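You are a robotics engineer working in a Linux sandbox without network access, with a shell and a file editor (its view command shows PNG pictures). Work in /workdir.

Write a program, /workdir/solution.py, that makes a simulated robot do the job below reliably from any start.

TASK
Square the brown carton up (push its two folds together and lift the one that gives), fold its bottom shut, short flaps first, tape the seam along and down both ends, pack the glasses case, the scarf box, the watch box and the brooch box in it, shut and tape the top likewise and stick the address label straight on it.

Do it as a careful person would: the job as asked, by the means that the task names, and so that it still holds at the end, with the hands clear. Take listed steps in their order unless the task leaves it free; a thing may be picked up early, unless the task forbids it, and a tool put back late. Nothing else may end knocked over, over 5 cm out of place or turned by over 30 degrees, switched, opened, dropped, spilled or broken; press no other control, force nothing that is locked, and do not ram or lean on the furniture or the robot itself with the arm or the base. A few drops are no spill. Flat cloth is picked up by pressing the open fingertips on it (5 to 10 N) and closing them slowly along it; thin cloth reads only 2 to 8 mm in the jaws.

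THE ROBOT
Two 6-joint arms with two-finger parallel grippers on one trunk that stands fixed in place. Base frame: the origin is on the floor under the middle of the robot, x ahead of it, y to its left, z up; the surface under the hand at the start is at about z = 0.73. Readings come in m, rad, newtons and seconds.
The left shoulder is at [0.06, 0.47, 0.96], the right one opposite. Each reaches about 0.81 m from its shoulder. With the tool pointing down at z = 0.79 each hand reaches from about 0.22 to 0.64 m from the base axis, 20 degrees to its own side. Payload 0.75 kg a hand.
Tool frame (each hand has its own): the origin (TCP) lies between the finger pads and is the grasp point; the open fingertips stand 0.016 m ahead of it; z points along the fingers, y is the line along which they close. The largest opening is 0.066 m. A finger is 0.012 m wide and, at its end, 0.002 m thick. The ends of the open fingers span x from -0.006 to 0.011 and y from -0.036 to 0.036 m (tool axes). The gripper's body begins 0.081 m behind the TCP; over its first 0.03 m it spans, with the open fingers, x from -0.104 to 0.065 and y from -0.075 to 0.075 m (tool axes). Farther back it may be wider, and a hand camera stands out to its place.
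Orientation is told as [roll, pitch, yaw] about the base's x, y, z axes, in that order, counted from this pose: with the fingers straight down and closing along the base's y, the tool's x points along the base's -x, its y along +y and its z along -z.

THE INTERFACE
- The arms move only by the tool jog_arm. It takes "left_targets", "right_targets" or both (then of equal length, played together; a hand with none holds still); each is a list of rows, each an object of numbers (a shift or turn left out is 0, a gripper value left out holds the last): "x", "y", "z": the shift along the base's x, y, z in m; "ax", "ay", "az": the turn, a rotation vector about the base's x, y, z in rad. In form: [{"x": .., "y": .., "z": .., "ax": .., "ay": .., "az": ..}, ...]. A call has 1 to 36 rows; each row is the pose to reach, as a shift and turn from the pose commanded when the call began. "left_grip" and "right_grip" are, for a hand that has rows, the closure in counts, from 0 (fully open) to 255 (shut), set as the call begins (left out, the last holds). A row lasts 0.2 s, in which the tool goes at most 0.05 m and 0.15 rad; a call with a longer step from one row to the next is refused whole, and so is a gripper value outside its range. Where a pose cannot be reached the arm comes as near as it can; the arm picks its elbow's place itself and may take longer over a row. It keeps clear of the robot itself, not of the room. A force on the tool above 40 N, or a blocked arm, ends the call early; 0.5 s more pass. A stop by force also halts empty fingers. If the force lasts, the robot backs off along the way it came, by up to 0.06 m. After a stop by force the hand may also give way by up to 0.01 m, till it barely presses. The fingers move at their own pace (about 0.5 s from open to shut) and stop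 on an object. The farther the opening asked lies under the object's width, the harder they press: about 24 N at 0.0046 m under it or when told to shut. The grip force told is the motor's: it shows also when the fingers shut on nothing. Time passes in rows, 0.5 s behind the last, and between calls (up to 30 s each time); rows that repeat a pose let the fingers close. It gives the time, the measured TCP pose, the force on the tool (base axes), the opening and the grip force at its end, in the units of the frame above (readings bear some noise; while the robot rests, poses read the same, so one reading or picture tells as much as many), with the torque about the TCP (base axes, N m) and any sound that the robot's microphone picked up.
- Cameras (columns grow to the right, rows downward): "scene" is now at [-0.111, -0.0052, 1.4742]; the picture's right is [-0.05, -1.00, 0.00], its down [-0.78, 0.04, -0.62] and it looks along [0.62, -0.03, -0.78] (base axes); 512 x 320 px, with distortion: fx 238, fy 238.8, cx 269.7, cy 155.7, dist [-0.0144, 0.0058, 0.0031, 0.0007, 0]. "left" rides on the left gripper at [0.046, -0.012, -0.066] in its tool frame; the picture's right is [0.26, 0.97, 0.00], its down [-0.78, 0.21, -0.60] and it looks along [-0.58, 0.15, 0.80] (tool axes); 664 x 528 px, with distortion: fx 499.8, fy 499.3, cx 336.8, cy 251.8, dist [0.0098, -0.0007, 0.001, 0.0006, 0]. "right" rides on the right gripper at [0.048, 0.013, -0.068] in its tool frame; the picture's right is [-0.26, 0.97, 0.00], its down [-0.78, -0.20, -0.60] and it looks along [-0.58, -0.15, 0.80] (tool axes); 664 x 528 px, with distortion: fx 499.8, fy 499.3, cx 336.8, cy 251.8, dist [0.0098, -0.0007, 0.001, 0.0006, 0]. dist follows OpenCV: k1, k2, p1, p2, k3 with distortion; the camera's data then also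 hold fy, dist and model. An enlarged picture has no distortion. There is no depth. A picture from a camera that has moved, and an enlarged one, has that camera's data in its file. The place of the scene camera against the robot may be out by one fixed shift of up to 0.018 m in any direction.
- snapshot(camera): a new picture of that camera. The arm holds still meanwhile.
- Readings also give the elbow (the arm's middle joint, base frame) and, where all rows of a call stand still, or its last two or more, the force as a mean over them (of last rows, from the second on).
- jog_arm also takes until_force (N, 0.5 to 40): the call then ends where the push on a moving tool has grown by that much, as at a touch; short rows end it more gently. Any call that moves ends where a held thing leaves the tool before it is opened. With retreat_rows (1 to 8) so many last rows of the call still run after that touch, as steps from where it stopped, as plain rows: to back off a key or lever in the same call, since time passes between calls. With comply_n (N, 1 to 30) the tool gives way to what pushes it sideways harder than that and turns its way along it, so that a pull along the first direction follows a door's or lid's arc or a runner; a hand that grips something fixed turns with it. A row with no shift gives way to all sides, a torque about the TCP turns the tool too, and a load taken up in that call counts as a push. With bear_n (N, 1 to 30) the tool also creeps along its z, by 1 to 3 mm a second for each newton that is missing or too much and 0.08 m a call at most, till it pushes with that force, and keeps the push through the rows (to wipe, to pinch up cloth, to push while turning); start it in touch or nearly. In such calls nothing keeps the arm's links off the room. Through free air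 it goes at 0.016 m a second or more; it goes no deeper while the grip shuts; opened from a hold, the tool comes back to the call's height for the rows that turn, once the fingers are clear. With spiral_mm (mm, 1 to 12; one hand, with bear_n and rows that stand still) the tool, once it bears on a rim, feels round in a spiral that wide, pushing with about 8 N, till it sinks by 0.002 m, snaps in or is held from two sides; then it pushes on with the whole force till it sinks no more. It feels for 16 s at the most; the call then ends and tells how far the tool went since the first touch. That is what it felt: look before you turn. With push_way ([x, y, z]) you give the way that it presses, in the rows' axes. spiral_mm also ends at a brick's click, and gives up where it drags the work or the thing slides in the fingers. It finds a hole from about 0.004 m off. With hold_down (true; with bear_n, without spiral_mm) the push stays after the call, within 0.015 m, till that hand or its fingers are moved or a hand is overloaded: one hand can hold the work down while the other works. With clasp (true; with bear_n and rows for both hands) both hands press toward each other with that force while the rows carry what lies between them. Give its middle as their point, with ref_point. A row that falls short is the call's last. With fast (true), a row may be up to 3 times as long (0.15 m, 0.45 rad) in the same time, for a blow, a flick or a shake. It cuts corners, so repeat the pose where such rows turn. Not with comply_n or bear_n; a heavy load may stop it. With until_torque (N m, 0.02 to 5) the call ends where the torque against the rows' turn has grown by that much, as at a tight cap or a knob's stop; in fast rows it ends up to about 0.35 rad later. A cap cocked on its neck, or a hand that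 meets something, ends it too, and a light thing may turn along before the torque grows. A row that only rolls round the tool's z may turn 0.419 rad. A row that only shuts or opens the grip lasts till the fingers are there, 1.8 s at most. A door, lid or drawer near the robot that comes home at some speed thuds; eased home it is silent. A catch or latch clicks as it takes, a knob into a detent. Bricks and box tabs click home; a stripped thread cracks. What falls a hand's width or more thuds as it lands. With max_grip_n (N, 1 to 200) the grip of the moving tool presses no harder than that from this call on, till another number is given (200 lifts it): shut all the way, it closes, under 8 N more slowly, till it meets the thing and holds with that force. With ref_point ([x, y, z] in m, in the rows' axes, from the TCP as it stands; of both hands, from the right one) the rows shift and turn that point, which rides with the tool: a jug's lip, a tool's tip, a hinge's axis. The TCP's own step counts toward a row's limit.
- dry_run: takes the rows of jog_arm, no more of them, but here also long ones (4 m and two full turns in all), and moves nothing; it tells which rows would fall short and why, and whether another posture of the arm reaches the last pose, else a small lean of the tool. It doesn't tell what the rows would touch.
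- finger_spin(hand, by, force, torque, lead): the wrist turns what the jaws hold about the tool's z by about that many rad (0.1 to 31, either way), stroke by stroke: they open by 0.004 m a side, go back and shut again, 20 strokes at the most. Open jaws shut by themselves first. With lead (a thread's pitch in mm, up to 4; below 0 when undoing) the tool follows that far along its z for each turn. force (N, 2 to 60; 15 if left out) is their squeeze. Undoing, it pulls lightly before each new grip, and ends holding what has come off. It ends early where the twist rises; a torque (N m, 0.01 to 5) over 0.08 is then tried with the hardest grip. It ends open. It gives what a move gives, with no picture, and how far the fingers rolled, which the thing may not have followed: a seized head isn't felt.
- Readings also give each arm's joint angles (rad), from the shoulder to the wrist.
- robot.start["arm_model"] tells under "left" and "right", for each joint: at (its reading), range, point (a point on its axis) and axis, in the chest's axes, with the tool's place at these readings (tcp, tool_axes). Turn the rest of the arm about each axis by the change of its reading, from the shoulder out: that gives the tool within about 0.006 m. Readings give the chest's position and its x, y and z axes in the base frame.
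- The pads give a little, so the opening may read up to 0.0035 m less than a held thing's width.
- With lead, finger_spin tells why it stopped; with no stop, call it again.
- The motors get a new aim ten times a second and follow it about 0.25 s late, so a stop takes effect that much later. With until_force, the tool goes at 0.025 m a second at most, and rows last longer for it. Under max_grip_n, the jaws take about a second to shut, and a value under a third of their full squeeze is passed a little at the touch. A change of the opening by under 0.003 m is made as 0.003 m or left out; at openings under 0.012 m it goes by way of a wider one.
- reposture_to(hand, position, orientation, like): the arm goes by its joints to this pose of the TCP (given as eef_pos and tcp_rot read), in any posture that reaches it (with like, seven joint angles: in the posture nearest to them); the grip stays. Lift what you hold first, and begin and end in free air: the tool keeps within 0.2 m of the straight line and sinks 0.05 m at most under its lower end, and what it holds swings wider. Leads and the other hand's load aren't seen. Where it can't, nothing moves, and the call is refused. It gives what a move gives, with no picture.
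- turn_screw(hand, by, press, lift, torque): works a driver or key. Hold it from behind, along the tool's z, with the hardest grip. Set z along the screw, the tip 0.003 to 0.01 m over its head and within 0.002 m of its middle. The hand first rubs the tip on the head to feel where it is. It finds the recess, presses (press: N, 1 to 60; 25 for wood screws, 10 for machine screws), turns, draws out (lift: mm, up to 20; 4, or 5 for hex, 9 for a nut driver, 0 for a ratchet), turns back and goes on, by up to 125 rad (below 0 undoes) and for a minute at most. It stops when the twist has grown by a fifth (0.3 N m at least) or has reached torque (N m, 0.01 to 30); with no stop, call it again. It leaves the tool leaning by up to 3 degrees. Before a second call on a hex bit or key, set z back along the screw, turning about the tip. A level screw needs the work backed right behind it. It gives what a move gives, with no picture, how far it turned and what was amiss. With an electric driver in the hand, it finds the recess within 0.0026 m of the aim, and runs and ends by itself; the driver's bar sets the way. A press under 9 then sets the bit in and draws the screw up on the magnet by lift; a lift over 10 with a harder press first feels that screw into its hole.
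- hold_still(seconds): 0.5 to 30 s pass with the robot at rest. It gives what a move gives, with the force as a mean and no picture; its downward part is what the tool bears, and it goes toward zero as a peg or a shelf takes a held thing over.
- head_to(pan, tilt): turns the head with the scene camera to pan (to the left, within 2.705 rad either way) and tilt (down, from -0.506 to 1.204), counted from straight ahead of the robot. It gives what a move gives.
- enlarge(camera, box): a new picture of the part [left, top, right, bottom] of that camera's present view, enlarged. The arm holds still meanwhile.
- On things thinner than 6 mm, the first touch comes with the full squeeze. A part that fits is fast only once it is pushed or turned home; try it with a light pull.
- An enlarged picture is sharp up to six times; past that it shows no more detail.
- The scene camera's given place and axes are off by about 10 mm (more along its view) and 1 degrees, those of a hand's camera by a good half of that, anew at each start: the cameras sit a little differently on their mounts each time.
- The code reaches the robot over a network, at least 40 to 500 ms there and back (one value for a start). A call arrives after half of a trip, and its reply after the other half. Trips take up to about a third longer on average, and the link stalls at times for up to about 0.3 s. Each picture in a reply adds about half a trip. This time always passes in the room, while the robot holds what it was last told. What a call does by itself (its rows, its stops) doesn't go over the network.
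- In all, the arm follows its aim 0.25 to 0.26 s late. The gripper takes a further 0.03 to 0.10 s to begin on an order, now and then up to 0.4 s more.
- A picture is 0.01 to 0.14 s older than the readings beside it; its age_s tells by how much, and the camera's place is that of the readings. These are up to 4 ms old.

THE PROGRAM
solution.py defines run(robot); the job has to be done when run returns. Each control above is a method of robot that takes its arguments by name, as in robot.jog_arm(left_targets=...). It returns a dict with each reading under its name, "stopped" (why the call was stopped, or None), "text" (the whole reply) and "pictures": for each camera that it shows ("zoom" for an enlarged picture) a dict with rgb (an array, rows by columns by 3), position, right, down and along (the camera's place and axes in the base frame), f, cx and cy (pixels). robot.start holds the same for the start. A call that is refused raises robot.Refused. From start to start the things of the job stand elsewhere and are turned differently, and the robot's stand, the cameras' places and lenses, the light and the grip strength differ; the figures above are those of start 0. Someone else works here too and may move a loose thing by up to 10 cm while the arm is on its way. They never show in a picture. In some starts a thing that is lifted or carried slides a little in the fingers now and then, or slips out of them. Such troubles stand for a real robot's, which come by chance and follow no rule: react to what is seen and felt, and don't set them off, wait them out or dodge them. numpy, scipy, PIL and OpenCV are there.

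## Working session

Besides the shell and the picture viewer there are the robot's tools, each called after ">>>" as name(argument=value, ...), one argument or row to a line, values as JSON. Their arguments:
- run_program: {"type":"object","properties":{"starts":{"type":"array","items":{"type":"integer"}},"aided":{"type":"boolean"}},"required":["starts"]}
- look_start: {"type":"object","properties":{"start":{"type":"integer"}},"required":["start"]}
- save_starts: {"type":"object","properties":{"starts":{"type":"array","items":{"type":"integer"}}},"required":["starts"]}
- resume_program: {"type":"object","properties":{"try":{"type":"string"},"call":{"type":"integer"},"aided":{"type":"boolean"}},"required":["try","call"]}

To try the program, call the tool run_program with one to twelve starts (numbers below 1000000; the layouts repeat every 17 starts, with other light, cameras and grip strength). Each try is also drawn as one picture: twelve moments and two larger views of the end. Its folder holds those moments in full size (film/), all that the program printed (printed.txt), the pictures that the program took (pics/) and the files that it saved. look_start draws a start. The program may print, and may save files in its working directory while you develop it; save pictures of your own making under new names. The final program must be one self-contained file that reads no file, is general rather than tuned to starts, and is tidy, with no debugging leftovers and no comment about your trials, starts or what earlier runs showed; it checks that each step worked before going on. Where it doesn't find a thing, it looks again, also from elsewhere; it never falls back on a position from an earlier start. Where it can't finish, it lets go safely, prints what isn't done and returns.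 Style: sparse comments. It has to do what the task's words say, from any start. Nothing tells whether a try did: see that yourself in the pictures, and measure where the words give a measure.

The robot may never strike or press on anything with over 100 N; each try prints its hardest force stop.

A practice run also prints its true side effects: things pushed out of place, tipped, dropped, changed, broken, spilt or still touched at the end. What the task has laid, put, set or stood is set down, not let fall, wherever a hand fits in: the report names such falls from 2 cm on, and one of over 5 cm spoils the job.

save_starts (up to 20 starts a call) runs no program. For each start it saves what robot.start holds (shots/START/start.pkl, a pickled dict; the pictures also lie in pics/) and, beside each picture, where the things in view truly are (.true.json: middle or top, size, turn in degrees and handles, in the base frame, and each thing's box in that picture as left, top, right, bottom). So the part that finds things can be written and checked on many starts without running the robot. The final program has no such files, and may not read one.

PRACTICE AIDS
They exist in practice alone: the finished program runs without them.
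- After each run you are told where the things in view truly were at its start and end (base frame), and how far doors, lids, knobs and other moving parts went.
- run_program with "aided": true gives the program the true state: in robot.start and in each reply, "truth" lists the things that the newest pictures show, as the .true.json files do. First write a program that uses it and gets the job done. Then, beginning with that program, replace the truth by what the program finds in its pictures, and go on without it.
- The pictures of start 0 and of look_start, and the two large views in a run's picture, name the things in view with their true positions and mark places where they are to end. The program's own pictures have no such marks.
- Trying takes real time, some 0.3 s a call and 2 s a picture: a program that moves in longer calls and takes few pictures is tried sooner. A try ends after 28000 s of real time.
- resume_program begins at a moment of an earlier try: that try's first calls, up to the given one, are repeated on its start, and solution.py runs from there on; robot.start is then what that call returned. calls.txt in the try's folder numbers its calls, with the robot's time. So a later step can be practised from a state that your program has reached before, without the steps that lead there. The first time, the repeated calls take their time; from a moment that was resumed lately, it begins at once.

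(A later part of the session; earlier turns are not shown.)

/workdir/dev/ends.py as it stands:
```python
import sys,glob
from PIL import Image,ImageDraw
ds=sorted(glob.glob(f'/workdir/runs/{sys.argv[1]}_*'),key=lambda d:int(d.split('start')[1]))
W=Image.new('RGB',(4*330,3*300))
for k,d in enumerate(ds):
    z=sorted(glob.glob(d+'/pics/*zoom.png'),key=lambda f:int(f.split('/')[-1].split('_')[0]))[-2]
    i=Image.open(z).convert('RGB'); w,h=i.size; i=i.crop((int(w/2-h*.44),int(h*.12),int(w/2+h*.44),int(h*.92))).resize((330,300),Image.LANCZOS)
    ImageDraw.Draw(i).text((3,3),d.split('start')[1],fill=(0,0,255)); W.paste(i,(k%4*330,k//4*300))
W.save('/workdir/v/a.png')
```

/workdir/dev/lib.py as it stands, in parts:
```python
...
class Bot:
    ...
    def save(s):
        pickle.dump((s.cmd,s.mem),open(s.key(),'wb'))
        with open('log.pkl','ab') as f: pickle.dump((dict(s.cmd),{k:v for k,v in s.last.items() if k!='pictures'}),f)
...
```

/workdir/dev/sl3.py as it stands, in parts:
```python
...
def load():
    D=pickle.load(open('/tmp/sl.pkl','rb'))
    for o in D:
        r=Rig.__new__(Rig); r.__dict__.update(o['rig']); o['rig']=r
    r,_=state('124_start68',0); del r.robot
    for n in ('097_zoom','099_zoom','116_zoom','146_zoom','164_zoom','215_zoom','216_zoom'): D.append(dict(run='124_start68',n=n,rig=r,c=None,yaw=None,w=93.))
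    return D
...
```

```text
truly, at the start (base frame, m): brown carton middle [0.421, -0.106, 0.732], turned -63.0 degrees; glasses case middle [0.422, 0.194, 0.748], turned -94.0 degrees; brown carton inside top [0.381, -0.126, 0.818], turned -63.0 degrees; scarf box middle [0.526, 0.178, 0.745], turned 94.0 degrees; watch box middle [0.317, 0.079, 0.75], turned 25.0 degrees; brooch box middle [0.319, 0.221, 0.744], turned -66.0 degrees; address label middle [0.616, 0.109, 0.805], turned -83.0 degrees; brown carton left bottom flap middle [0.325, -0.115, 0.739], turned to 0.0 degrees (shut 90.0, open 0.0); brown carton front bottom flap middle [0.338, -0.148, 0.732], turned to 0.0 degrees (shut 90.0, open 0.0); brown carton left wall middle [0.405, -0.074, 0.739], turned to 2.0 degrees (shut 90.0, open 0.0); brown carton back bottom flap middle [0.414, -0.3, 0.742], turned to 0.0 degrees (shut 90.0, open 0.0); brown carton back wall middle [0.498, -0.257, 0.742], turned to 178.0 degrees (shut 90.0, open 0.0); brown carton left top flap middle [0.486, -0.034, 0.739], turned to 0.0 degrees (shut 90.0, open 0.0); brown carton front top flap middle [0.505, -0.063, 0.732], turned to 0.0 degrees (shut 90.0, open 0.0); phone bridge middle [0.517, 0.345, 0.747], turned -90.0 degrees; brown carton back top flap middle [0.582, -0.215, 0.742], turned to 0.0 degrees (shut 90.0, open 0.0)
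truly, at the end (base frame, m): brown carton middle [0.385, -0.24, 0.782], turned 151.0 degrees; scarf box middle [0.368, -0.176, 0.752], turned -28.0 degrees; address label middle [0.45, -0.128, 0.835], turned -118.0 degrees; battery pack middle [0.342, 0.54, 0.753], turned -86.0 degrees; side rail middle [0.517, 0.512, 0.747], turned -90.0 degrees; light bar middle [0.517, 0.461, 0.752], turned 0.0 degrees; side rail middle [0.517, 0.562, 0.747], turned -90.0 degrees; light bar middle [0.517, 0.409, 0.752], turned 0.0 degrees; bar rest middle [0.517, 0.45, 0.736], turned -90.0 degrees; purple turntable middle [0.332, 0.705, 0.739], turned -90.0 degrees; orange t-shirt middle [0.54, -0.759, 0.76], its own corners (two of the hem, then the upper outer ends) [[0.553, -0.793, 0.737], [0.557, -0.766, 0.731], [0.625, -0.701, 0.731], [0.439, -0.787, 0.731]], the middle of its top edge [0.522, -0.715, 0.732], 21% lying open; phone bridge middle [0.517, 0.345, 0.747], turned -90.0 degrees; red tape gun middle [0.529, -0.464, 0.759], turned 18.0 degrees
truly, parts that move: brown carton left bottom flap turns from 90 (shut) to 0 (open) degrees: 0 at the start, 0 to 147.4 on the way, 89.7 at the end; brown carton front bottom flap turns from 90 (shut) to 0 (open) degrees: 0 at the start, -1.5 to 90.3 on the way, 90 at the end; brown carton left wall turns from 90 (shut) to 0 (open) degrees: 2 at the start, 2 to 135 on the way, 88.1 at the end; brown carton back bottom flap turns from 90 (shut) to 0 (open) degrees: 0 at the start, -0.9 to 90.3 on the way, 90 at the end; brown carton back wall turns from 90 (shut) to 0 (open) degrees: 178 at the start, 45 to 178 on the way, 91.9 at the end; brown carton left top flap turns from 90 (shut) to 0 (open) degrees: 0 at the start, 0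 to 126.2 on the way, 90 at the end; brown carton front top flap turns from 90 (shut) to 0 (open) degrees: 0 at the start, -83.3 to 90.3 on the way, 90 at the end; brown carton back top flap turns from 90 (shut) to 0 (open) degrees: 0 at the start, -85.6 to 90.3 on the way, 90.3 at the end
Trouble: the roller does not come to bear on the carton
Packing on: stopped in row 20 (left hand): the held thing left the tool; the commanded pose is now the measured one
The carton is packed, taped and labelled.

start 180: the program ran to its end; ended at 1492 s after 697 calls; force stops 0; side effects: none; picture: runs/164_start180/film.png
truly, at the start (base frame, m): brown carton middle [0.474, -0.123, 0.732], turned -88.0 degrees; glasses case middle [0.405, 0.118, 0.748], turned -89.0 degrees; brown carton inside top [0.43, -0.125, 0.818], turned -88.0 degrees; scarf box middle [0.506, 0.125, 0.745], turned -87.0 degrees; watch box middle [0.312, 0.147, 0.75], turned -97.0 degrees; brooch box middle [0.47, 0.269, 0.744], turned 126.0 degrees; address label middle [0.632, 0.178, 0.805], turned -73.0 degrees; brown carton left bottom flap middle [0.383, -0.091, 0.739], turned to 0.0 degrees (shut 90.0, open 0.0); brown carton front bottom flap middle [0.381, -0.126, 0.732], turned to 0.0 degrees (shut 90.0, open 0.0); brown carton left wall middle [0.473, -0.088, 0.739], turned to 2.0 degrees (shut 90.0, open 0.0); brown carton back bottom flap middle [0.386, -0.296, 0.742], turned to 0.0 degrees (shut 90.0, open 0.0); brown carton back wall middle [0.48, -0.293, 0.742], turned to 178.0 degrees (shut 90.0, open 0.0); brown carton left top flap middle [0.563, -0.085, 0.739], turned to 0.0 degrees (shut 90.0, open 0.0); brown carton front top flap middle [0.568,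 -0.12, 0.732], turned to 0.0 degrees (shut 90.0, open 0.0); brown carton back top flap middle [0.574, -0.29, 0.742], turned to 0.0 degrees (shut 90.0, open 0.0); phone bridge middle [0.517, 0.345, 0.747], turned -90.0 degrees
truly, at the end (base frame, m): brown carton middle [0.395, -0.222, 0.782], turned 154.0 degrees; brooch box middle [0.519, -0.146, 0.751], turned -117.0 degrees; address label middle [0.449, -0.1, 0.835], turned -114.0 degrees; battery pack middle [0.342, 0.54, 0.753], turned -86.0 degrees; side rail middle [0.517, 0.512, 0.747], turned -90.0 degrees; light bar middle [0.517, 0.461, 0.752], turned 0.0 degrees; side rail middle [0.517, 0.562, 0.747], turned -90.0 degrees; purple turntable middle [0.332, 0.705, 0.739], turned -90.0 degrees; light bar middle [0.517, 0.409, 0.752], turned 0.0 degrees; bar rest middle [0.517, 0.45, 0.736], turned -90.0 degrees; red tape gun middle [0.488, -0.503, 0.759], turned 14.0 degrees; orange t-shirt middle [0.54, -0.759, 0.76], its own corners (two of the hem, then the upper outer ends) [[0.553, -0.793, 0.737], [0.557, -0.766, 0.731], [0.625, -0.701, 0.731], [0.439, -0.787, 0.731]], the middle of its top edge [0.522, -0.715, 0.732], 21% lying open; phone bridge middle [0.517, 0.345, 0.747], turned -90.0 degrees
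truly, parts that move: brown carton left bottom flap turns from 90 (shut) to 0 (open) degrees: 0 at the start, 0 to 147.6 on the way, 89.7 at the end; brown carton front bottom flap turns from 90 (shut) to 0 (open) degrees: 0 at the start, -0.8 to 90.3 on the way, 90 at the end; brown carton left wall turns from 90 (shut) to 0 (open) degrees: 2 at the start, 2 to 135 on the way, 88.1 at the end; brown carton back bottom flap turns from 90 (shut) to 0 (open) degrees: 0 at the start, 0 to 90.3 on the way, 90 at the end; brown carton back wall turns from 90 (shut) to 0 (open) degrees: 178 at the start, 45 to 178 on the way, 91.9 at the end; brown carton left top flap turns from 90 (shut) to 0 (open) degrees: 0 at the start, 0 to 126.1 on the way, 90 at the end; brown carton front top flap turns from 90 (shut) to 0 (open) degrees: 0 at the start, -83.1 to 90.3 on the way, 90 at the end; brown carton back top flap turns from 90 (shut) to 0 (open) degrees: 0 at the start, -77.6 to 90.3 on the way, 90.2 at the end
Packing on: stopped in row 5 (right hand): the held thing left the tool; the commanded pose is now the measured one
The carton is packed, taped and labelled.

start 181: the program ran to its end; ended at 1151 s after 654 calls; force stops 0; side effects: none; picture: runs/164_start181/film.png
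truly, at the start (base frame, m): brown carton middle [0.487, -0.145, 0.732], turned -90.0 degrees; glasses case middle [0.448, 0.16, 0.748], turned 99.0 degrees; brown carton inside top [0.442, -0.145, 0.818], turned -90.0 degrees; scarf box middle [0.549, 0.12, 0.745], turned -71.0 degrees; watch box middle [0.34, 0.099, 0.75], turned -162.0 degrees; brooch box middle [0.35, 0.181, 0.744], turned 118.0 degrees; address label middle [0.65, 0.115, 0.805], turned -90.0 degrees; brown carton front bottom flap middle [0.393, -0.145, 0.732], turned to 0.0 degrees (shut 90.0, open 0.0); brown carton left bottom flap middle [0.397, -0.11, 0.739], turned to 0.0 degrees (shut 90.0, open 0.0); brown carton back bottom flap middle [0.393, -0.315, 0.742], turned to 0.0 degrees (shut 90.0, open 0.0); brown carton left wall middle [0.487, -0.11, 0.739], turned to 2.0 degrees (shut 90.0, open 0.0); brown carton back wall middle [0.487, -0.315, 0.742], turned to 178.0 degrees (shut 90.0, open 0.0); phone bridge middle [0.567, 0.295, 0.747], turned -90.0 degrees; brown carton left top flap middle [0.577, -0.11, 0.739], turned to 0.0 degrees (shut 90.0, open 0.0); brown carton front top flap middle [0.581, -0.145, 0.732], turned to 0.0 degrees (shut 90.0, open 0.0); brown carton back top flap middle [0.581, -0.315, 0.742], turned to 0.0 degrees (shut 90.0, open 0.0)
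truly, at the end (base frame, m): brown carton middle [0.403, -0.236, 0.782], turned 158.0 degrees; scarf box middle [0.382, -0.173, 0.752], turned 158.0 degrees; address label middle [0.449, -0.115, 0.835], turned -112.0 degrees; battery pack middle [0.392, 0.49, 0.753], turned -86.0 degrees; purple turntable middle [0.382, 0.655, 0.739], turned -90.0 degrees; red tape gun middle [0.511, -0.562, 0.759], turned 9.0 degrees; side rail middle [0.567, 0.512, 0.747], turned -90.0 degrees; side rail middle [0.567, 0.462, 0.747], turned -90.0 degrees; light bar middle [0.567, 0.411, 0.752], turned 0.0 degrees; bar rest middle [0.567, 0.4, 0.736], turned -90.0 degrees; light bar middle [0.567, 0.359, 0.752], turned 0.0 degrees; orange t-shirt middle [0.59, -0.809, 0.76], its own corners (two of the hem, then the upper outer ends) [[0.603, -0.843, 0.737], [0.607, -0.816, 0.731], [0.675, -0.751, 0.731], [0.489, -0.837, 0.731]], the middle of its top edge [0.572, -0.765, 0.732], 21% lying open; phone bridge middle [0.567, 0.295, 0.747], turned -90.0 degrees
truly, parts that move: brown carton front bottom flap turns from 90 (shut) to 0 (open) degrees: 0 at the start, -1.3 to 90.3 on the way, 90 at the end; brown carton left bottom flap turns from 90 (shut) to 0 (open) degrees: 0 at the start, 0 to 147 on the way, 89.7 at the end; brown carton back bottom flap turns from 90 (shut) to 0 (open) degrees: 0 at the start, 0 to 90.3 on the way, 90 at the end; brown carton left wall turns from 90 (shut) to 0 (open) degrees: 2 at the start, 2 to 135 on the way, 88.6 at the end; brown carton back wall turns from 90 (shut) to 0 (open) degrees: 178 at the start, 45 to 178 on the way, 91.4 at the end; brown carton left top flap turns from 90 (shut) to 0 (open) degrees: 0 at the start, -0.9 to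 126.2 on the way, 90 at the end; brown carton front top flap turns from 90 (shut) to 0 (open) degrees: 0 at the start, -86.3 to 90.3 on the way, 90.1 at the end; brown carton back top flap turns from 90 (shut) to 0 (open) degrees: 0 at the start, -84.4 to 90.3 on the way, 90.2 at the end
The carton is packed, taped and labelled.

start 182: the program ran to its end; ended at 1273 s after 666 calls; force stops 0; side effects: none; picture: runs/164_start182/film.png
truly, at the start (base frame, m): brown carton middle [0.526, -0.181, 0.732], turned -92.0 degrees; glasses case middle [0.4, 0.048, 0.748], turned -96.0 degrees; brown carton inside top [0.481, -0.18, 0.818], turned -92.0 degrees; scarf box middle [0.484, 0.027, 0.745], turned -84.0 degrees; watch box middle [0.38, 0.186, 0.75], turned -165.0 degrees; brooch box middle [0.299, 0.089, 0.744], turned -105.0 degrees; address label middle [0.593, 0.072, 0.805], turned -73.0 degrees; brown carton left bottom flap middle [0.437, -0.143, 0.739], turned to 0.0 degrees (shut 90.0, open 0.0); brown carton front bottom flap middle [0.432, -0.178, 0.732], turned to 0.0 degrees (shut 90.0, open 0.0); phone bridge middle [0.517, 0.245, 0.747], turned -90.0 degrees; label feeder middle [0.618, 0.08, 0.767], turned -73.0 degrees; brown carton back bottom flap middle [0.426, -0.348, 0.742], turned to 0.0 degrees (shut 90.0, open 0.0); light bar middle [0.517, 0.309, 0.752], turned 0.0 degrees; brown carton left wall middle [0.527, -0.146, 0.739], turned to 2.0 degrees (shut 90.0, open 0.0); brown carton back wall middle [0.519, -0.351, 0.742], turned to 178.0 degrees (shut 90.0, open 0.0); light bar middle [0.517, 0.361, 0.752], turned 0.0 degrees
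truly, at the end (base frame, m): brown carton middle [0.4, -0.243, 0.782], turned 159.0 degrees; scarf box middle [0.376, -0.183, 0.752], turned 160.0 degrees; address label middle [0.433, -0.12, 0.835], turned -106.0 degrees; battery pack middle [0.342, 0.44, 0.753], turned -86.0 degrees; purple turntable middle [0.332, 0.605, 0.739], turned -90.0 degrees; side rail middle [0.517, 0.462, 0.747], turned -90.0 degrees; red tape gun middle [0.493, -0.603, 0.759], turned 6.0 degrees; side rail middle [0.517, 0.412, 0.747], turned -90.0 degrees; light bar middle [0.517, 0.361, 0.752], turned 0.0 degrees; bar rest middle [0.517, 0.35, 0.736], turned -90.0 degrees; light bar middle [0.517, 0.309, 0.752], turned 0.0 degrees; orange t-shirt middle [0.54, -0.859, 0.76], its own corners (two of the hem, then the upper outer ends) [[0.553, -0.893, 0.737], [0.557, -0.866, 0.731], [0.625, -0.801, 0.731], [0.439, -0.887, 0.731]], the middle of its top edge [0.522, -0.815, 0.732], 21% lying open; phone bridge middle [0.517, 0.245, 0.747], turned -90.0 degrees
truly, parts that move: brown carton left bottom flap turns from 90 (shut) to 0 (open) degrees: 0 at the start, 0 to 147.7 on the way, 89.7 at the end; brown carton front bottom flap turns from 90 (shut) to 0 (open) degrees: 0 at the start, -0.7 to 90.3 on the way, 90 at the end; brown carton back bottom flap turns from 90 (shut) to 0 (open) degrees: 0 at the start, 0 to 90.3 on the way, 90 at the end; brown carton left wall turns from 90 (shut) to 0 (open) degrees: 2 at the start, 2 to 135 on the way, 88 at the end; brown carton back wall turns from 90 (shut) to 0 (open) degrees: 178 at the start, 45 to 178 on the way, 92 at the end; brown carton right bottom flap turns from 90 (shut) to 0 (open) degrees: -0 at the start, -0 to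 148.2 on the way, 89.9 at the end; brown carton left top flap turns from 90 (shut) to 0 (open) degrees: 0 at the start, 0 to 126.1 on the way, 90 at the end; brown carton front top flap turns from 90 (shut) to 0 (open) degrees: 0 at the start, -81.7 to 90.3 on the way, 90 at the end
Packing on: stopped in row 5 (right hand): the held thing left the tool; the commanded pose is now the measured one
The carton is packed, taped and labelled.

start 183: the program ran to its end; ended at 1130 s after 592 calls; force stops 0; side effects: none; picture: runs/164_start183/film.png
truly, at the start (base frame, m): brown carton middle [0.479, -0.192, 0.732], turned -76.0 degrees; glasses case middle [0.482, 0.044, 0.748], turned -85.0 degrees; brown carton inside top [0.436, -0.203, 0.818], turned -76.0 degrees; scarf box middle [0.558, 0.075, 0.745], turned -90.0 degrees; watch box middle [0.37, 0.037, 0.75], turned 113.0 degrees; brooch box middle [0.414, 0.268, 0.744], turned 5.0 degrees; address label middle [0.659, 0.137, 0.805], turned -87.0 degrees; brown carton left bottom flap middle [0.383, -0.18, 0.739], turned to 0.0 degrees (shut 90.0, open 0.0); brown carton front bottom flap middle [0.388, -0.215, 0.732], turned to 0.0 degrees (shut 90.0, open 0.0); brown carton left wall middle [0.47, -0.158, 0.739], turned to 2.0 degrees (shut 90.0, open 0.0); phone bridge middle [0.567, 0.295, 0.747], turned -90.0 degrees; brown carton back bottom flap middle [0.43, -0.38, 0.742], turned to 0.0 degrees (shut 90.0, open 0.0); label feeder middle [0.685, 0.138, 0.767], turned -87.0 degrees; brown carton back wall middle [0.521, -0.356, 0.742], turned to 178.0 degrees (shut 90.0, open 0.0); light bar middle [0.567, 0.359, 0.752], turned 0.0 degrees; brown carton left top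 flap middle [0.557, -0.136, 0.739], turned to 0.0 degrees (shut 90.0, open 0.0)
truly, at the end (base frame, m): brown carton middle [0.381, -0.231, 0.782], turned 152.0 degrees; brown carton inside top [0.422, -0.155, 0.738], turned 152.0 degrees; scarf box middle [0.367, -0.172, 0.752], turned -27.0 degrees; address label middle [0.443, -0.117, 0.835], turned -117.0 degrees; battery pack middle [0.392, 0.49, 0.753], turned -86.0 degrees; purple turntable middle [0.382, 0.655, 0.739], turned -90.0 degrees; red tape gun middle [0.507, -0.587, 0.759], turned 4.0 degrees; side rail middle [0.567, 0.512, 0.747], turned -90.0 degrees; side rail middle [0.567, 0.462, 0.747], turned -90.0 degrees; light bar middle [0.567, 0.411, 0.752], turned 0.0 degrees; bar rest middle [0.567, 0.4, 0.736], turned -90.0 degrees; light bar middle [0.567, 0.359, 0.752], turned 0.0 degrees; phone bridge middle [0.567, 0.295, 0.747], turned -90.0 degrees; orange t-shirt middle [0.59, -0.809, 0.76], its own corners (two of the hem, then the upper outer ends) [[0.603, -0.843, 0.737], [0.607, -0.816, 0.731], [0.675, -0.751, 0.731], [0.489, -0.837, 0.731]], the middle of its top edge [0.572, -0.765, 0.732], 21% lying open
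truly, parts that move: brown carton left bottom flap turns from 90 (shut) to 0 (open) degrees: 0 at the start, 0 to 147.7 on the way, 89.7 at the end; brown carton front bottom flap turns from 90 (shut) to 0 (open) degrees: 0 at the start, -0.6 to 90.4 on the way, 90 at the end; brown carton left wall turns from 90 (shut) to 0 (open) degrees: 2 at the start, 2 to 135 on the way, 87.9 at the end; brown carton back bottom flap turns from 90 (shut) to 0 (open) degrees: 0 at the start, 0 to 90.3 on the way, 90 at the end; brown carton back wall turns from 90 (shut) to 0 (open) degrees: 178 at the start, 45 to 178 on the way, 92.1 at the end; brown carton left top flap turns from 90 (shut) to 0 (open) degrees: 0 at the start, -1.4 to 126.2 on the way, 90 at the end; brown carton front top flap turns from 90 (shut) to 0 (open) degrees: 0 at the start, -83.8 to 90.3 on the way, 90.1 at the end; brown carton back top flap turns from 90 (shut) to 0 (open) degrees: 0 at the start, -84.3 to 90.3 on the way, 90.3 at the end
The carton is packed, taped and labelled.

start 184: the program ran to its end; ended at 1105 s after 606 calls; force stops 0; side effects: none; picture: runs/164_start184/film.png
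truly, at the start (base frame, m): brown carton middle [0.446, -0.089, 0.732], turned -91.0 degrees; glasses case middle [0.403, 0.155, 0.748], turned -89.0 degrees; brown carton inside top [0.402, -0.088, 0.818], turned -91.0 degrees; scarf box middle [0.5, 0.124, 0.745], turned -100.0 degrees; watch box middle [0.316, 0.108, 0.75], turned 19.0 degrees; brooch box middle [0.373, 0.298, 0.744], turned 133.0 degrees; address label middle [0.637, 0.143, 0.805], turned -112.0 degrees; brown carton front bottom flap middle [0.352, -0.087, 0.732], turned to 0.0 degrees (shut 90.0, open 0.0); brown carton left bottom flap middle [0.357, -0.052, 0.739], turned to 0.0 degrees (shut 90.0, open 0.0); brown carton back bottom flap middle [0.349, -0.257, 0.742], turned to 0.0 degrees (shut 90.0, open 0.0); brown carton left wall middle [0.447, -0.054, 0.739], turned to 2.0 degrees (shut 90.0, open 0.0); brown carton back wall middle [0.443, -0.259, 0.742], turned to 178.0 degrees (shut 90.0, open 0.0); brown carton front top flap middle [0.54, -0.091, 0.732], turned to 0.0 degrees (shut 90.0, open 0.0); brown carton left top flap middle [0.537, -0.055, 0.739], turned to 0.0 degrees (shut 90.0, open 0.0); brown carton back top flap middle [0.537, -0.26, 0.742], turned to 0.0 degrees (shut 90.0, open 0.0); phone bridge middle [0.517, 0.345, 0.747], turned -90.0 degrees
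truly, at the end (base frame, m): brown carton middle [0.394, -0.232, 0.782], turned 154.0 degrees; brooch box middle [0.522, -0.157, 0.751], turned -28.0 degrees; address label middle [0.445, -0.117, 0.835], turned -116.0 degrees; battery pack middle [0.342, 0.54, 0.753], turned -86.0 degrees; side rail middle [0.517, 0.512, 0.747], turned -90.0 degrees; light bar middle [0.517, 0.461, 0.752], turned 0.0 degrees; side rail middle [0.517, 0.562, 0.747], turned -90.0 degrees; purple turntable middle [0.332, 0.705, 0.739], turned -90.0 degrees; light bar middle [0.517, 0.409, 0.752], turned 0.0 degrees; bar rest middle [0.517, 0.45, 0.736], turned -90.0 degrees; orange t-shirt middle [0.54, -0.759, 0.76], its own corners (two of the hem, then the upper outer ends) [[0.553, -0.793, 0.737], [0.557, -0.766, 0.731], [0.625, -0.701, 0.731], [0.439, -0.787, 0.731]], the middle of its top edge [0.522, -0.715, 0.732], 21% lying open; phone bridge middle [0.517, 0.345, 0.747], turned -90.0 degrees; red tape gun middle [0.551, -0.454, 0.759], turned 20.0 degrees
truly, parts that move: brown carton front bottom flap turns from 90 (shut) to 0 (open) degrees: 0 at the start, -0.4 to 90.3 on the way, 90 at the end; brown carton left bottom flap turns from 90 (shut) to 0 (open) degrees: 0 at the start, 0 to 147.7 on the way, 89.7 at the end; brown carton back bottom flap turns from 90 (shut) to 0 (open) degrees: 0 at the start, 0 to 90.3 on the way, 90 at the end; brown carton left wall turns from 90 (shut) to 0 (open) degrees: 2 at the start, 2 to 135 on the way, 87.9 at the end; brown carton back wall turns from 90 (shut) to 0 (open) degrees: 178 at the start, 45 to 178 on the way, 92.1 at the end; brown carton front top flap turns from 90 (shut) to 0 (open) degrees: 0 at the start,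 -82.6 to 90.3 on the way, 90 at the end; brown carton left top flap turns from 90 (shut) to 0 (open) degrees: 0 at the start, 0 to 126.1 on the way, 90 at the end; brown carton back top flap turns from 90 (shut) to 0 (open) degrees: 0 at the start, -82.9 to 90.3 on the way, 90.2 at the end
The carton is packed, taped and labelled.

start 185: the program ran to its end; ended at 1192 s after 636 calls; force stops 0; side effects: none; picture: runs/164_start185/film.png
truly, at the start (base frame, m): brown carton middle [0.487, -0.145, 0.732], turned -90.0 degrees; glasses case middle [0.453, 0.105, 0.748], turned -89.0 degrees; brown carton inside top [0.442, -0.145, 0.818], turned -90.0 degrees; scarf box middle [0.55, 0.125, 0.745], turned 77.0 degrees; watch box middle [0.379, 0.24, 0.75], turned 13.0 degrees; brooch box middle [0.364, 0.044, 0.744], turned -54.0 degrees; address label middle [0.65, 0.115, 0.805], turned -90.0 degrees; purple turntable middle [0.382, 0.655, 0.739], turned -90.0 degrees; brown carton front bottom flap middle [0.393, -0.145, 0.732], turned to 0.0 degrees (shut 90.0, open 0.0); brown carton back bottom flap middle [0.393, -0.315, 0.742], turned to 0.0 degrees (shut 90.0, open 0.0); brown carton left bottom flap middle [0.397, -0.11, 0.739], turned to 0.0 degrees (shut 90.0, open 0.0); slotted post middle [0.467, 0.89, 0.817], turned -90.0 degrees; brown carton back wall middle [0.487, -0.315, 0.742], turned to 178.0 degrees (shut 90.0, open 0.0); brown carton left wall middle [0.487, -0.11, 0.739], turned to 2.0 degrees (shut 90.0, open 0.0); slotted post middle [0.527, 0.89, 0.817], turned -90.0 degrees; battery pack middle [0.392, 0.49, 0.753], turned -86.0 degrees
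truly, at the end (base frame, m): brown carton middle [0.389, -0.237, 0.782], turned 156.0 degrees; brown carton inside top [0.425, -0.158, 0.738], turned 156.0 degrees; scarf box middle [0.375, -0.175, 0.752], turned 156.0 degrees; address label middle [0.442, -0.12, 0.835], turned -114.0 degrees; battery pack middle [0.392, 0.49, 0.753], turned -86.0 degrees; purple turntable middle [0.382, 0.655, 0.739], turned -90.0 degrees; red tape gun middle [0.514, -0.57, 0.759], turned 11.0 degrees; side rail middle [0.567, 0.512, 0.747], turned -90.0 degrees; side rail middle [0.567, 0.462, 0.747], turned -90.0 degrees; light bar middle [0.567, 0.411, 0.752], turned 0.0 degrees; bar rest middle [0.567, 0.4, 0.736], turned -90.0 degrees; light bar middle [0.567, 0.359, 0.752], turned 0.0 degrees; orange t-shirt middle [0.59, -0.809, 0.76], its own corners (two of the hem, then the upper outer ends) [[0.603, -0.843, 0.737], [0.607, -0.816, 0.731], [0.675, -0.751, 0.731], [0.489, -0.837, 0.731]], the middle of its top edge [0.572, -0.765, 0.732], 21% lying open; phone bridge middle [0.567, 0.295, 0.747], turned -90.0 degrees
truly, parts that move: brown carton front bottom flap turns from 90 (shut) to 0 (open) degrees: 0 at the start, -0.5 to 90.3 on the way, 90 at the end; brown carton back bottom flap turns from 90 (shut) to 0 (open) degrees: 0 at the start, 0 to 90.3 on the way, 90 at the end; brown carton left bottom flap turns from 90 (shut) to 0 (open) degrees: 0 at the start, 0 to 147.6 on the way, 89.7 at the end; brown carton back wall turns from 90 (shut) to 0 (open) degrees: 178 at the start, 45 to 178 on the way, 92 at the end; brown carton left wall turns from 90 (shut) to 0 (open) degrees: 2 at the start, 2 to 135 on the way, 88 at the end; brown carton right bottom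 flap turns from 90 (shut) to 0 (open) degrees: -0 at the start, -0 to 147 on the way, 89.9 at the end; brown carton left top flap turns from 90 (shut) to 0 (open) degrees: 0 at the start, -1.5 to 126.2 on the way, 90 at the end; brown carton front top flap turns from 90 (shut) to 0 (open) degrees: 0 at the start, -82.2 to 90.3 on the way, 90.1 at the end
The carton is packed, taped and labelled.

start 186: the program ran to its end; ended at 1216 s after 668 calls; force stops 0; side effects: none; picture: runs/164_start186/film.png
truly, at the start (base frame, m): brown carton middle [0.487, -0.145, 0.732], turned -90.0 degrees; glasses case middle [0.426, 0.251, 0.748], turned -81.0 degrees; brown carton inside top [0.442, -0.145, 0.818], turned -90.0 degrees; scarf box middle [0.557, 0.106, 0.745], turned 91.0 degrees; watch box middle [0.367, 0.055, 0.75], turned -88.0 degrees; brooch box middle [0.339, 0.245, 0.744], turned 41.0 degrees; address label middle [0.65, 0.115, 0.805], turned -90.0 degrees; brown carton left bottom flap middle [0.397, -0.11, 0.739], turned to 0.0 degrees (shut 90.0, open 0.0); brown carton front bottom flap middle [0.393, -0.145, 0.732], turned to 0.0 degrees (shut 90.0, open 0.0); phone bridge middle [0.567, 0.295, 0.747], turned -90.0 degrees; brown carton left wall middle [0.487, -0.11, 0.739], turned to 2.0 degrees (shut 90.0, open 0.0); brown carton back bottom flap middle [0.393, -0.315, 0.742], turned to 0.0 degrees (shut 90.0, open 0.0); light bar middle [0.567, 0.359, 0.752], turned 0.0 degrees; brown carton right bottom flap middle [0.397, -0.35, 0.735], turned to -0.0 degrees (shut 90.0, open 0.0); brown carton back wall middle [0.487, -0.315, 0.742], turned to 178.0 degrees (shut 90.0, open 0.0); light bar middle [0.567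, 0.411, 0.752], turned 0.0 degrees
truly, at the end (base frame, m): brown carton middle [0.397, -0.235, 0.782], turned 155.0 degrees; brown carton inside top [0.433, -0.157, 0.738], turned 155.0 degrees; scarf box middle [0.379, -0.174, 0.752], turned 157.0 degrees; address label middle [0.454, -0.119, 0.835], turned -114.0 degrees; battery pack middle [0.392, 0.49, 0.753], turned -86.0 degrees; purple turntable middle [0.382, 0.655, 0.739], turned -90.0 degrees; red tape gun middle [0.507, -0.566, 0.759], turned 11.0 degrees; side rail middle [0.567, 0.512, 0.747], turned -90.0 degrees; side rail middle [0.567, 0.462, 0.747], turned -90.0 degrees; light bar middle [0.567, 0.411, 0.752], turned 0.0 degrees; bar rest middle [0.567, 0.4, 0.736], turned -90.0 degrees; light bar middle [0.567, 0.359, 0.752], turned 0.0 degrees; orange t-shirt middle [0.59, -0.809, 0.76], its own corners (two of the hem, then the upper outer ends) [[0.604, -0.843, 0.737], [0.607, -0.816, 0.731], [0.675, -0.751, 0.731], [0.489, -0.837, 0.731]], the middle of its top edge [0.572, -0.765, 0.732], 21% lying open; phone bridge middle [0.567, 0.295, 0.747], turned -90.0 degrees
truly, parts that move: brown carton left bottom flap turns from 90 (shut) to 0 (open) degrees: 0 at the start, 0 to 147.9 on the way, 89.7 at the end; brown carton front bottom flap turns from 90 (shut) to 0 (open) degrees: 0 at the start, -0.7 to 90.3 on the way, 90 at the end; brown carton left wall turns from 90 (shut) to 0 (open) degrees: 2 at the start, 2 to 135 on the way, 87.8 at the end; brown carton back bottom flap turns from 90 (shut) to 0 (open) degrees: 0 at the start, 0 to 90.3 on the way, 90 at the end; brown carton right bottom flap turns from 90 (shut) to 0 (open) degrees: -0 at the start, -0 to 148.5 on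 the way, 89.7 at the end; brown carton back wall turns from 90 (shut) to 0 (open) degrees: 178 at the start, 45 to 178 on the way, 92.2 at the end; brown carton left top flap turns from 90 (shut) to 0 (open) degrees: 0 at the start, -1.4 to 126.2 on the way, 90 at the end; brown carton front top flap turns from 90 (shut) to 0 (open) degrees: 0 at the start, -82.4 to 90.3 on the way, 90.1 at the end
Packing on: stopped in row 5 (right hand): the held thing left the tool; the commanded pose is now the measured one
The carton is packed, taped and labelled.

start 187: the program ran to its end; ended at 1206 s after 608 calls; force stops 0; side effects: none; picture: runs/164_start187/film.png
truly, at the start (base frame, m): brown carton middle [0.343, -0.168, 0.732], turned -78.0 degrees; glasses case middle [0.329, 0.08, 0.748], turned -64.0 degrees; brown carton inside top [0.299, -0.177, 0.818], turned -78.0 degrees; scarf box middle [0.525, -0.018, 0.745], turned -105.0 degrees; watch box middle [0.261, 0.271, 0.75], turned 139.0 degrees; brooch box middle [0.442, 0.182, 0.744], turned 65.0 degrees; address label middle [0.556, 0.183, 0.805], turned -104.0 degrees; brown carton back top flap middle [0.47, -0.315, 0.742], turned to 0.0 degrees (shut 90.0, open 0.0); brown carton back wall middle [0.378, -0.334, 0.742], turned to 178.0 degrees (shut 90.0, open 0.0); brown carton front top flap middle [0.435, -0.148, 0.732], turned to 0.0 degrees (shut 90.0, open 0.0); brown carton back bottom flap middle [0.286, -0.353, 0.742], turned to 0.0 degrees (shut 90.0, open 0.0); brown carton left top flap middle [0.424, -0.115, 0.739], turned to 0.0 degrees (shut 90.0, open 0.0); brown carton left wall middle [0.336, -0.134, 0.739], turned to 2.0 degrees (shut 90.0, open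 0.0); red tape gun middle [0.486, -0.506, 0.759], turned 17.0 degrees; brown carton front bottom flap middle [0.251, -0.187, 0.732], turned to 0.0 degrees (shut 90.0, open 0.0); brown carton left bottom flap middle [0.248, -0.152, 0.739], turned to 0.0 degrees (shut 90.0, open 0.0)
truly, at the end (base frame, m): brown carton middle [0.38, -0.233, 0.782], turned 151.0 degrees; scarf box middle [0.365, -0.171, 0.752], turned -28.0 degrees; brooch box middle [0.512, -0.163, 0.751], turned -120.0 degrees; address label middle [0.437, -0.122, 0.835], turned -120.0 degrees; battery pack middle [0.292, 0.49, 0.753], turned -86.0 degrees; side rail middle [0.467, 0.512, 0.747], turned -90.0 degrees; side rail middle [0.467, 0.462, 0.747], turned -90.0 degrees; purple turntable middle [0.282, 0.655, 0.739], turned -90.0 degrees; light bar middle [0.467, 0.411, 0.752], turned 0.0 degrees; bar rest middle [0.467, 0.4, 0.736], turned -90.0 degrees; light bar middle [0.467, 0.359, 0.752], turned 0.0 degrees; orange t-shirt middle [0.49, -0.809, 0.76], its own corners (two of the hem, then the upper outer ends) [[0.504, -0.843, 0.737], [0.507, -0.816, 0.731], [0.575, -0.751, 0.731], [0.389, -0.837, 0.731]], the middle of its top edge [0.472, -0.765, 0.732], 21% lying open; red tape gun middle [0.506, -0.507, 0.759], turned 15.0 degrees; phone bridge middle [0.467, 0.295, 0.747], turned -90.0 degrees
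truly, parts that move: brown carton back top flap turns from 90 (shut) to 0 (open) degrees: 0 at the start, -80.6 to 90.3 on the way, 90.2 at the end; brown carton back wall turns from 90 (shut) to 0 (open) degrees: 178 at the start, 45 to 178 on the way, 91.8 at the end; brown carton front top flap turns from 90 (shut) to 0 (open) degrees: 0 at the start, -82.6 to 90.3 on the way, 90 at the end; brown carton back bottom flap turns from 90 (shut) to 0 (open) degrees: 0 at the start, 0 to 90.3 on the way, 90 at the end; brown carton left top flap turns from 90 (shut) to 0 (open) degrees: 0 at the start, 0 to 125.9 on the way, 90 at the end; brown carton left wall turns from 90 (shut) to 0 (open) degrees: 2 at the start, 2 to 135 on the way, 88.2 at the end; brown carton front bottom flap turns from 90 (shut) to 0 (open) degrees: 0 at the start, -0.8 to 90.3 on the way, 90 at the end; brown carton left bottom flap turns from 90 (shut) to 0 (open) degrees: 0 at the start, 0 to 147.5 on the way, 89.7 at the end
The carton is packed, taped and labelled.
```

```bash
cd /workdir && cmp solution.py dev/solution_164.py && cmp solution.py runs/164_start187/solution.py && echo same && python dev/ends.py 164; cat runs/164_start*/printed.txt | sort | uniq -c
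```

```text
same
      1 Packing on: stopped in row 20 (left hand): the held thing left the tool; the commanded pose is now the measured one
      3 Packing on: stopped in row 5 (right hand): the held thing left the tool; the commanded pose is now the measured one
     12 The carton is packed, taped and labelled.
      1 Trouble: the roller does not come to bear on the carton
```

View /workdir/v/a.png

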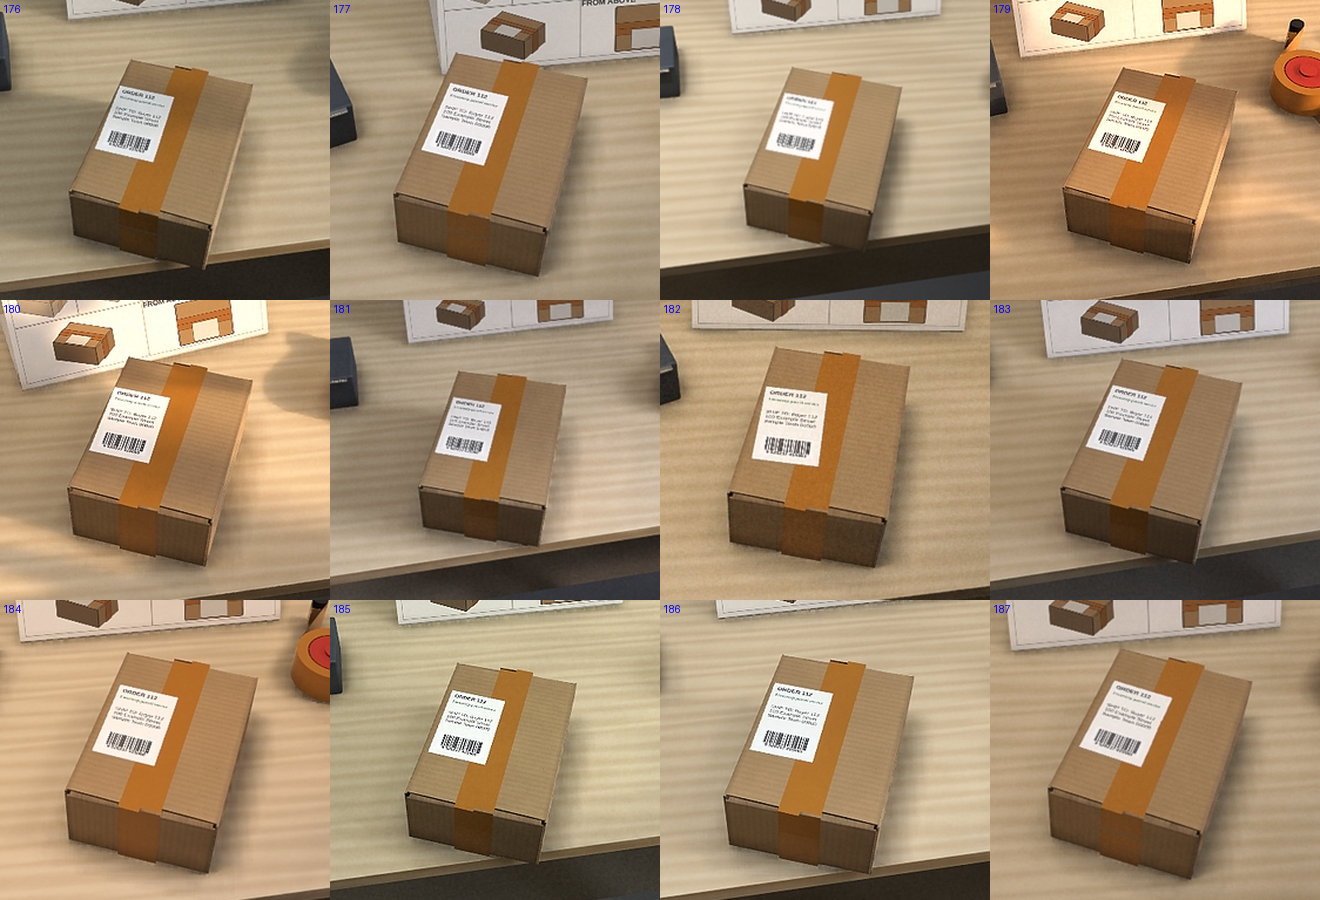

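View /workdir/runs/164_start179/film.png

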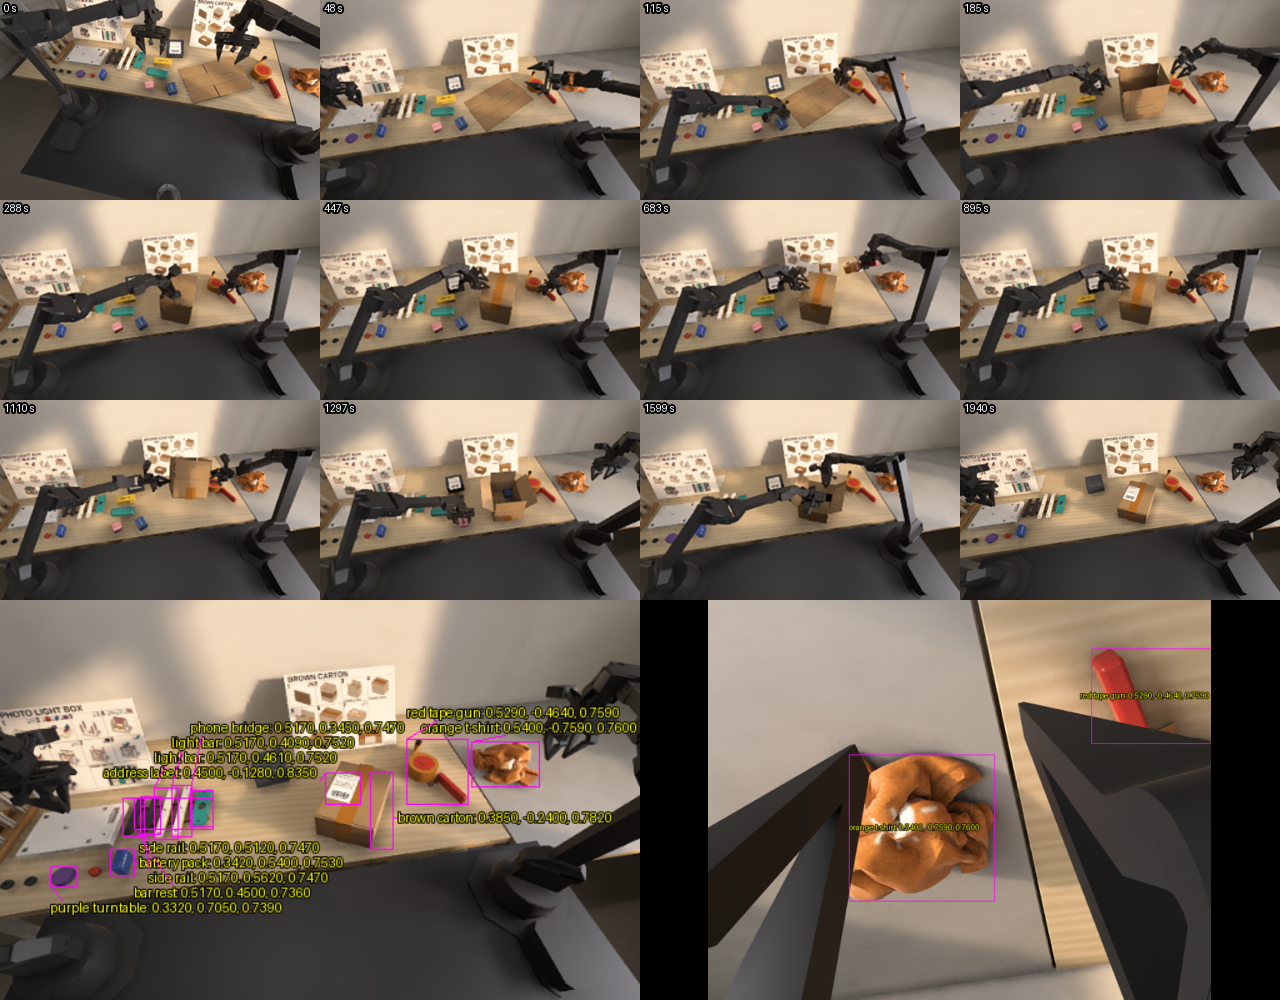

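```bash
cd /workdir && python - <<'E'
import json,glob,re,numpy as np,cv2
from PIL import Image, ImageDraw
num=lambda s:int(re.findall(r'/(\d+)_[a-z]+\.json',s)[0])
def tile(f,tag,size):
    im=Image.open(f[:-4]+'png').convert('RGB').resize(size); ImageDraw.Draw(im).text((3,3),tag,fill=(0,255,255)); return im
def sheet(out,n,name):
    w,h=out[0].size; W=Image.new('RGB',(n*w,h*((len(out)+n-1)//n)))
    for i,im in enumerate(out): W.paste(im,((i%n)*w,(i//n)*h))
    W.save(name)
def proj(d,P):
    q=np.array(P)-d['position']; z=q@d['along']; fx=d.get('f',d.get('fx'))
    return d['cx']+fx*(q@d['right'])/z, d['cy']+fx*(q@d['down'])/z
far=[];gun=[];inside=[]
for s in range(176,188):
    fs=sorted(glob.glob(f'runs/164_start{s}/pics/*.json'),key=num); D=[json.load(open(f)) for f in fs]
    for f,d in zip(fs,D):
        if 'right' in f and num(f)>100 and d['position'][0]>0.53 and d['along'][0]<-0.1 and d['position'][1]<-0.12: far.append(tile(f,f'{s} {num(f)}',(250,199)))
    fl=sorted(glob.glob(f'runs/164_start{s}/film/*.png'))
    a=Image.open([f for f in fs if 'scene' in f][1][:-4]+'png').convert('RGB'); b=Image.open(fl[-1]).convert('RGB').resize(a.size)
    im=Image.blend(a,b,.5).crop((130,70,440,230)).resize((527,272),Image.LANCZOS); ImageDraw.Draw(im).text((3,3),str(s),fill=(0,0,255)); gun.append(im)
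sheet(far,6,'v/far.png'); sheet(gun,3,'v/gunall.png'); print(len(far))
E
```

```text
30
```

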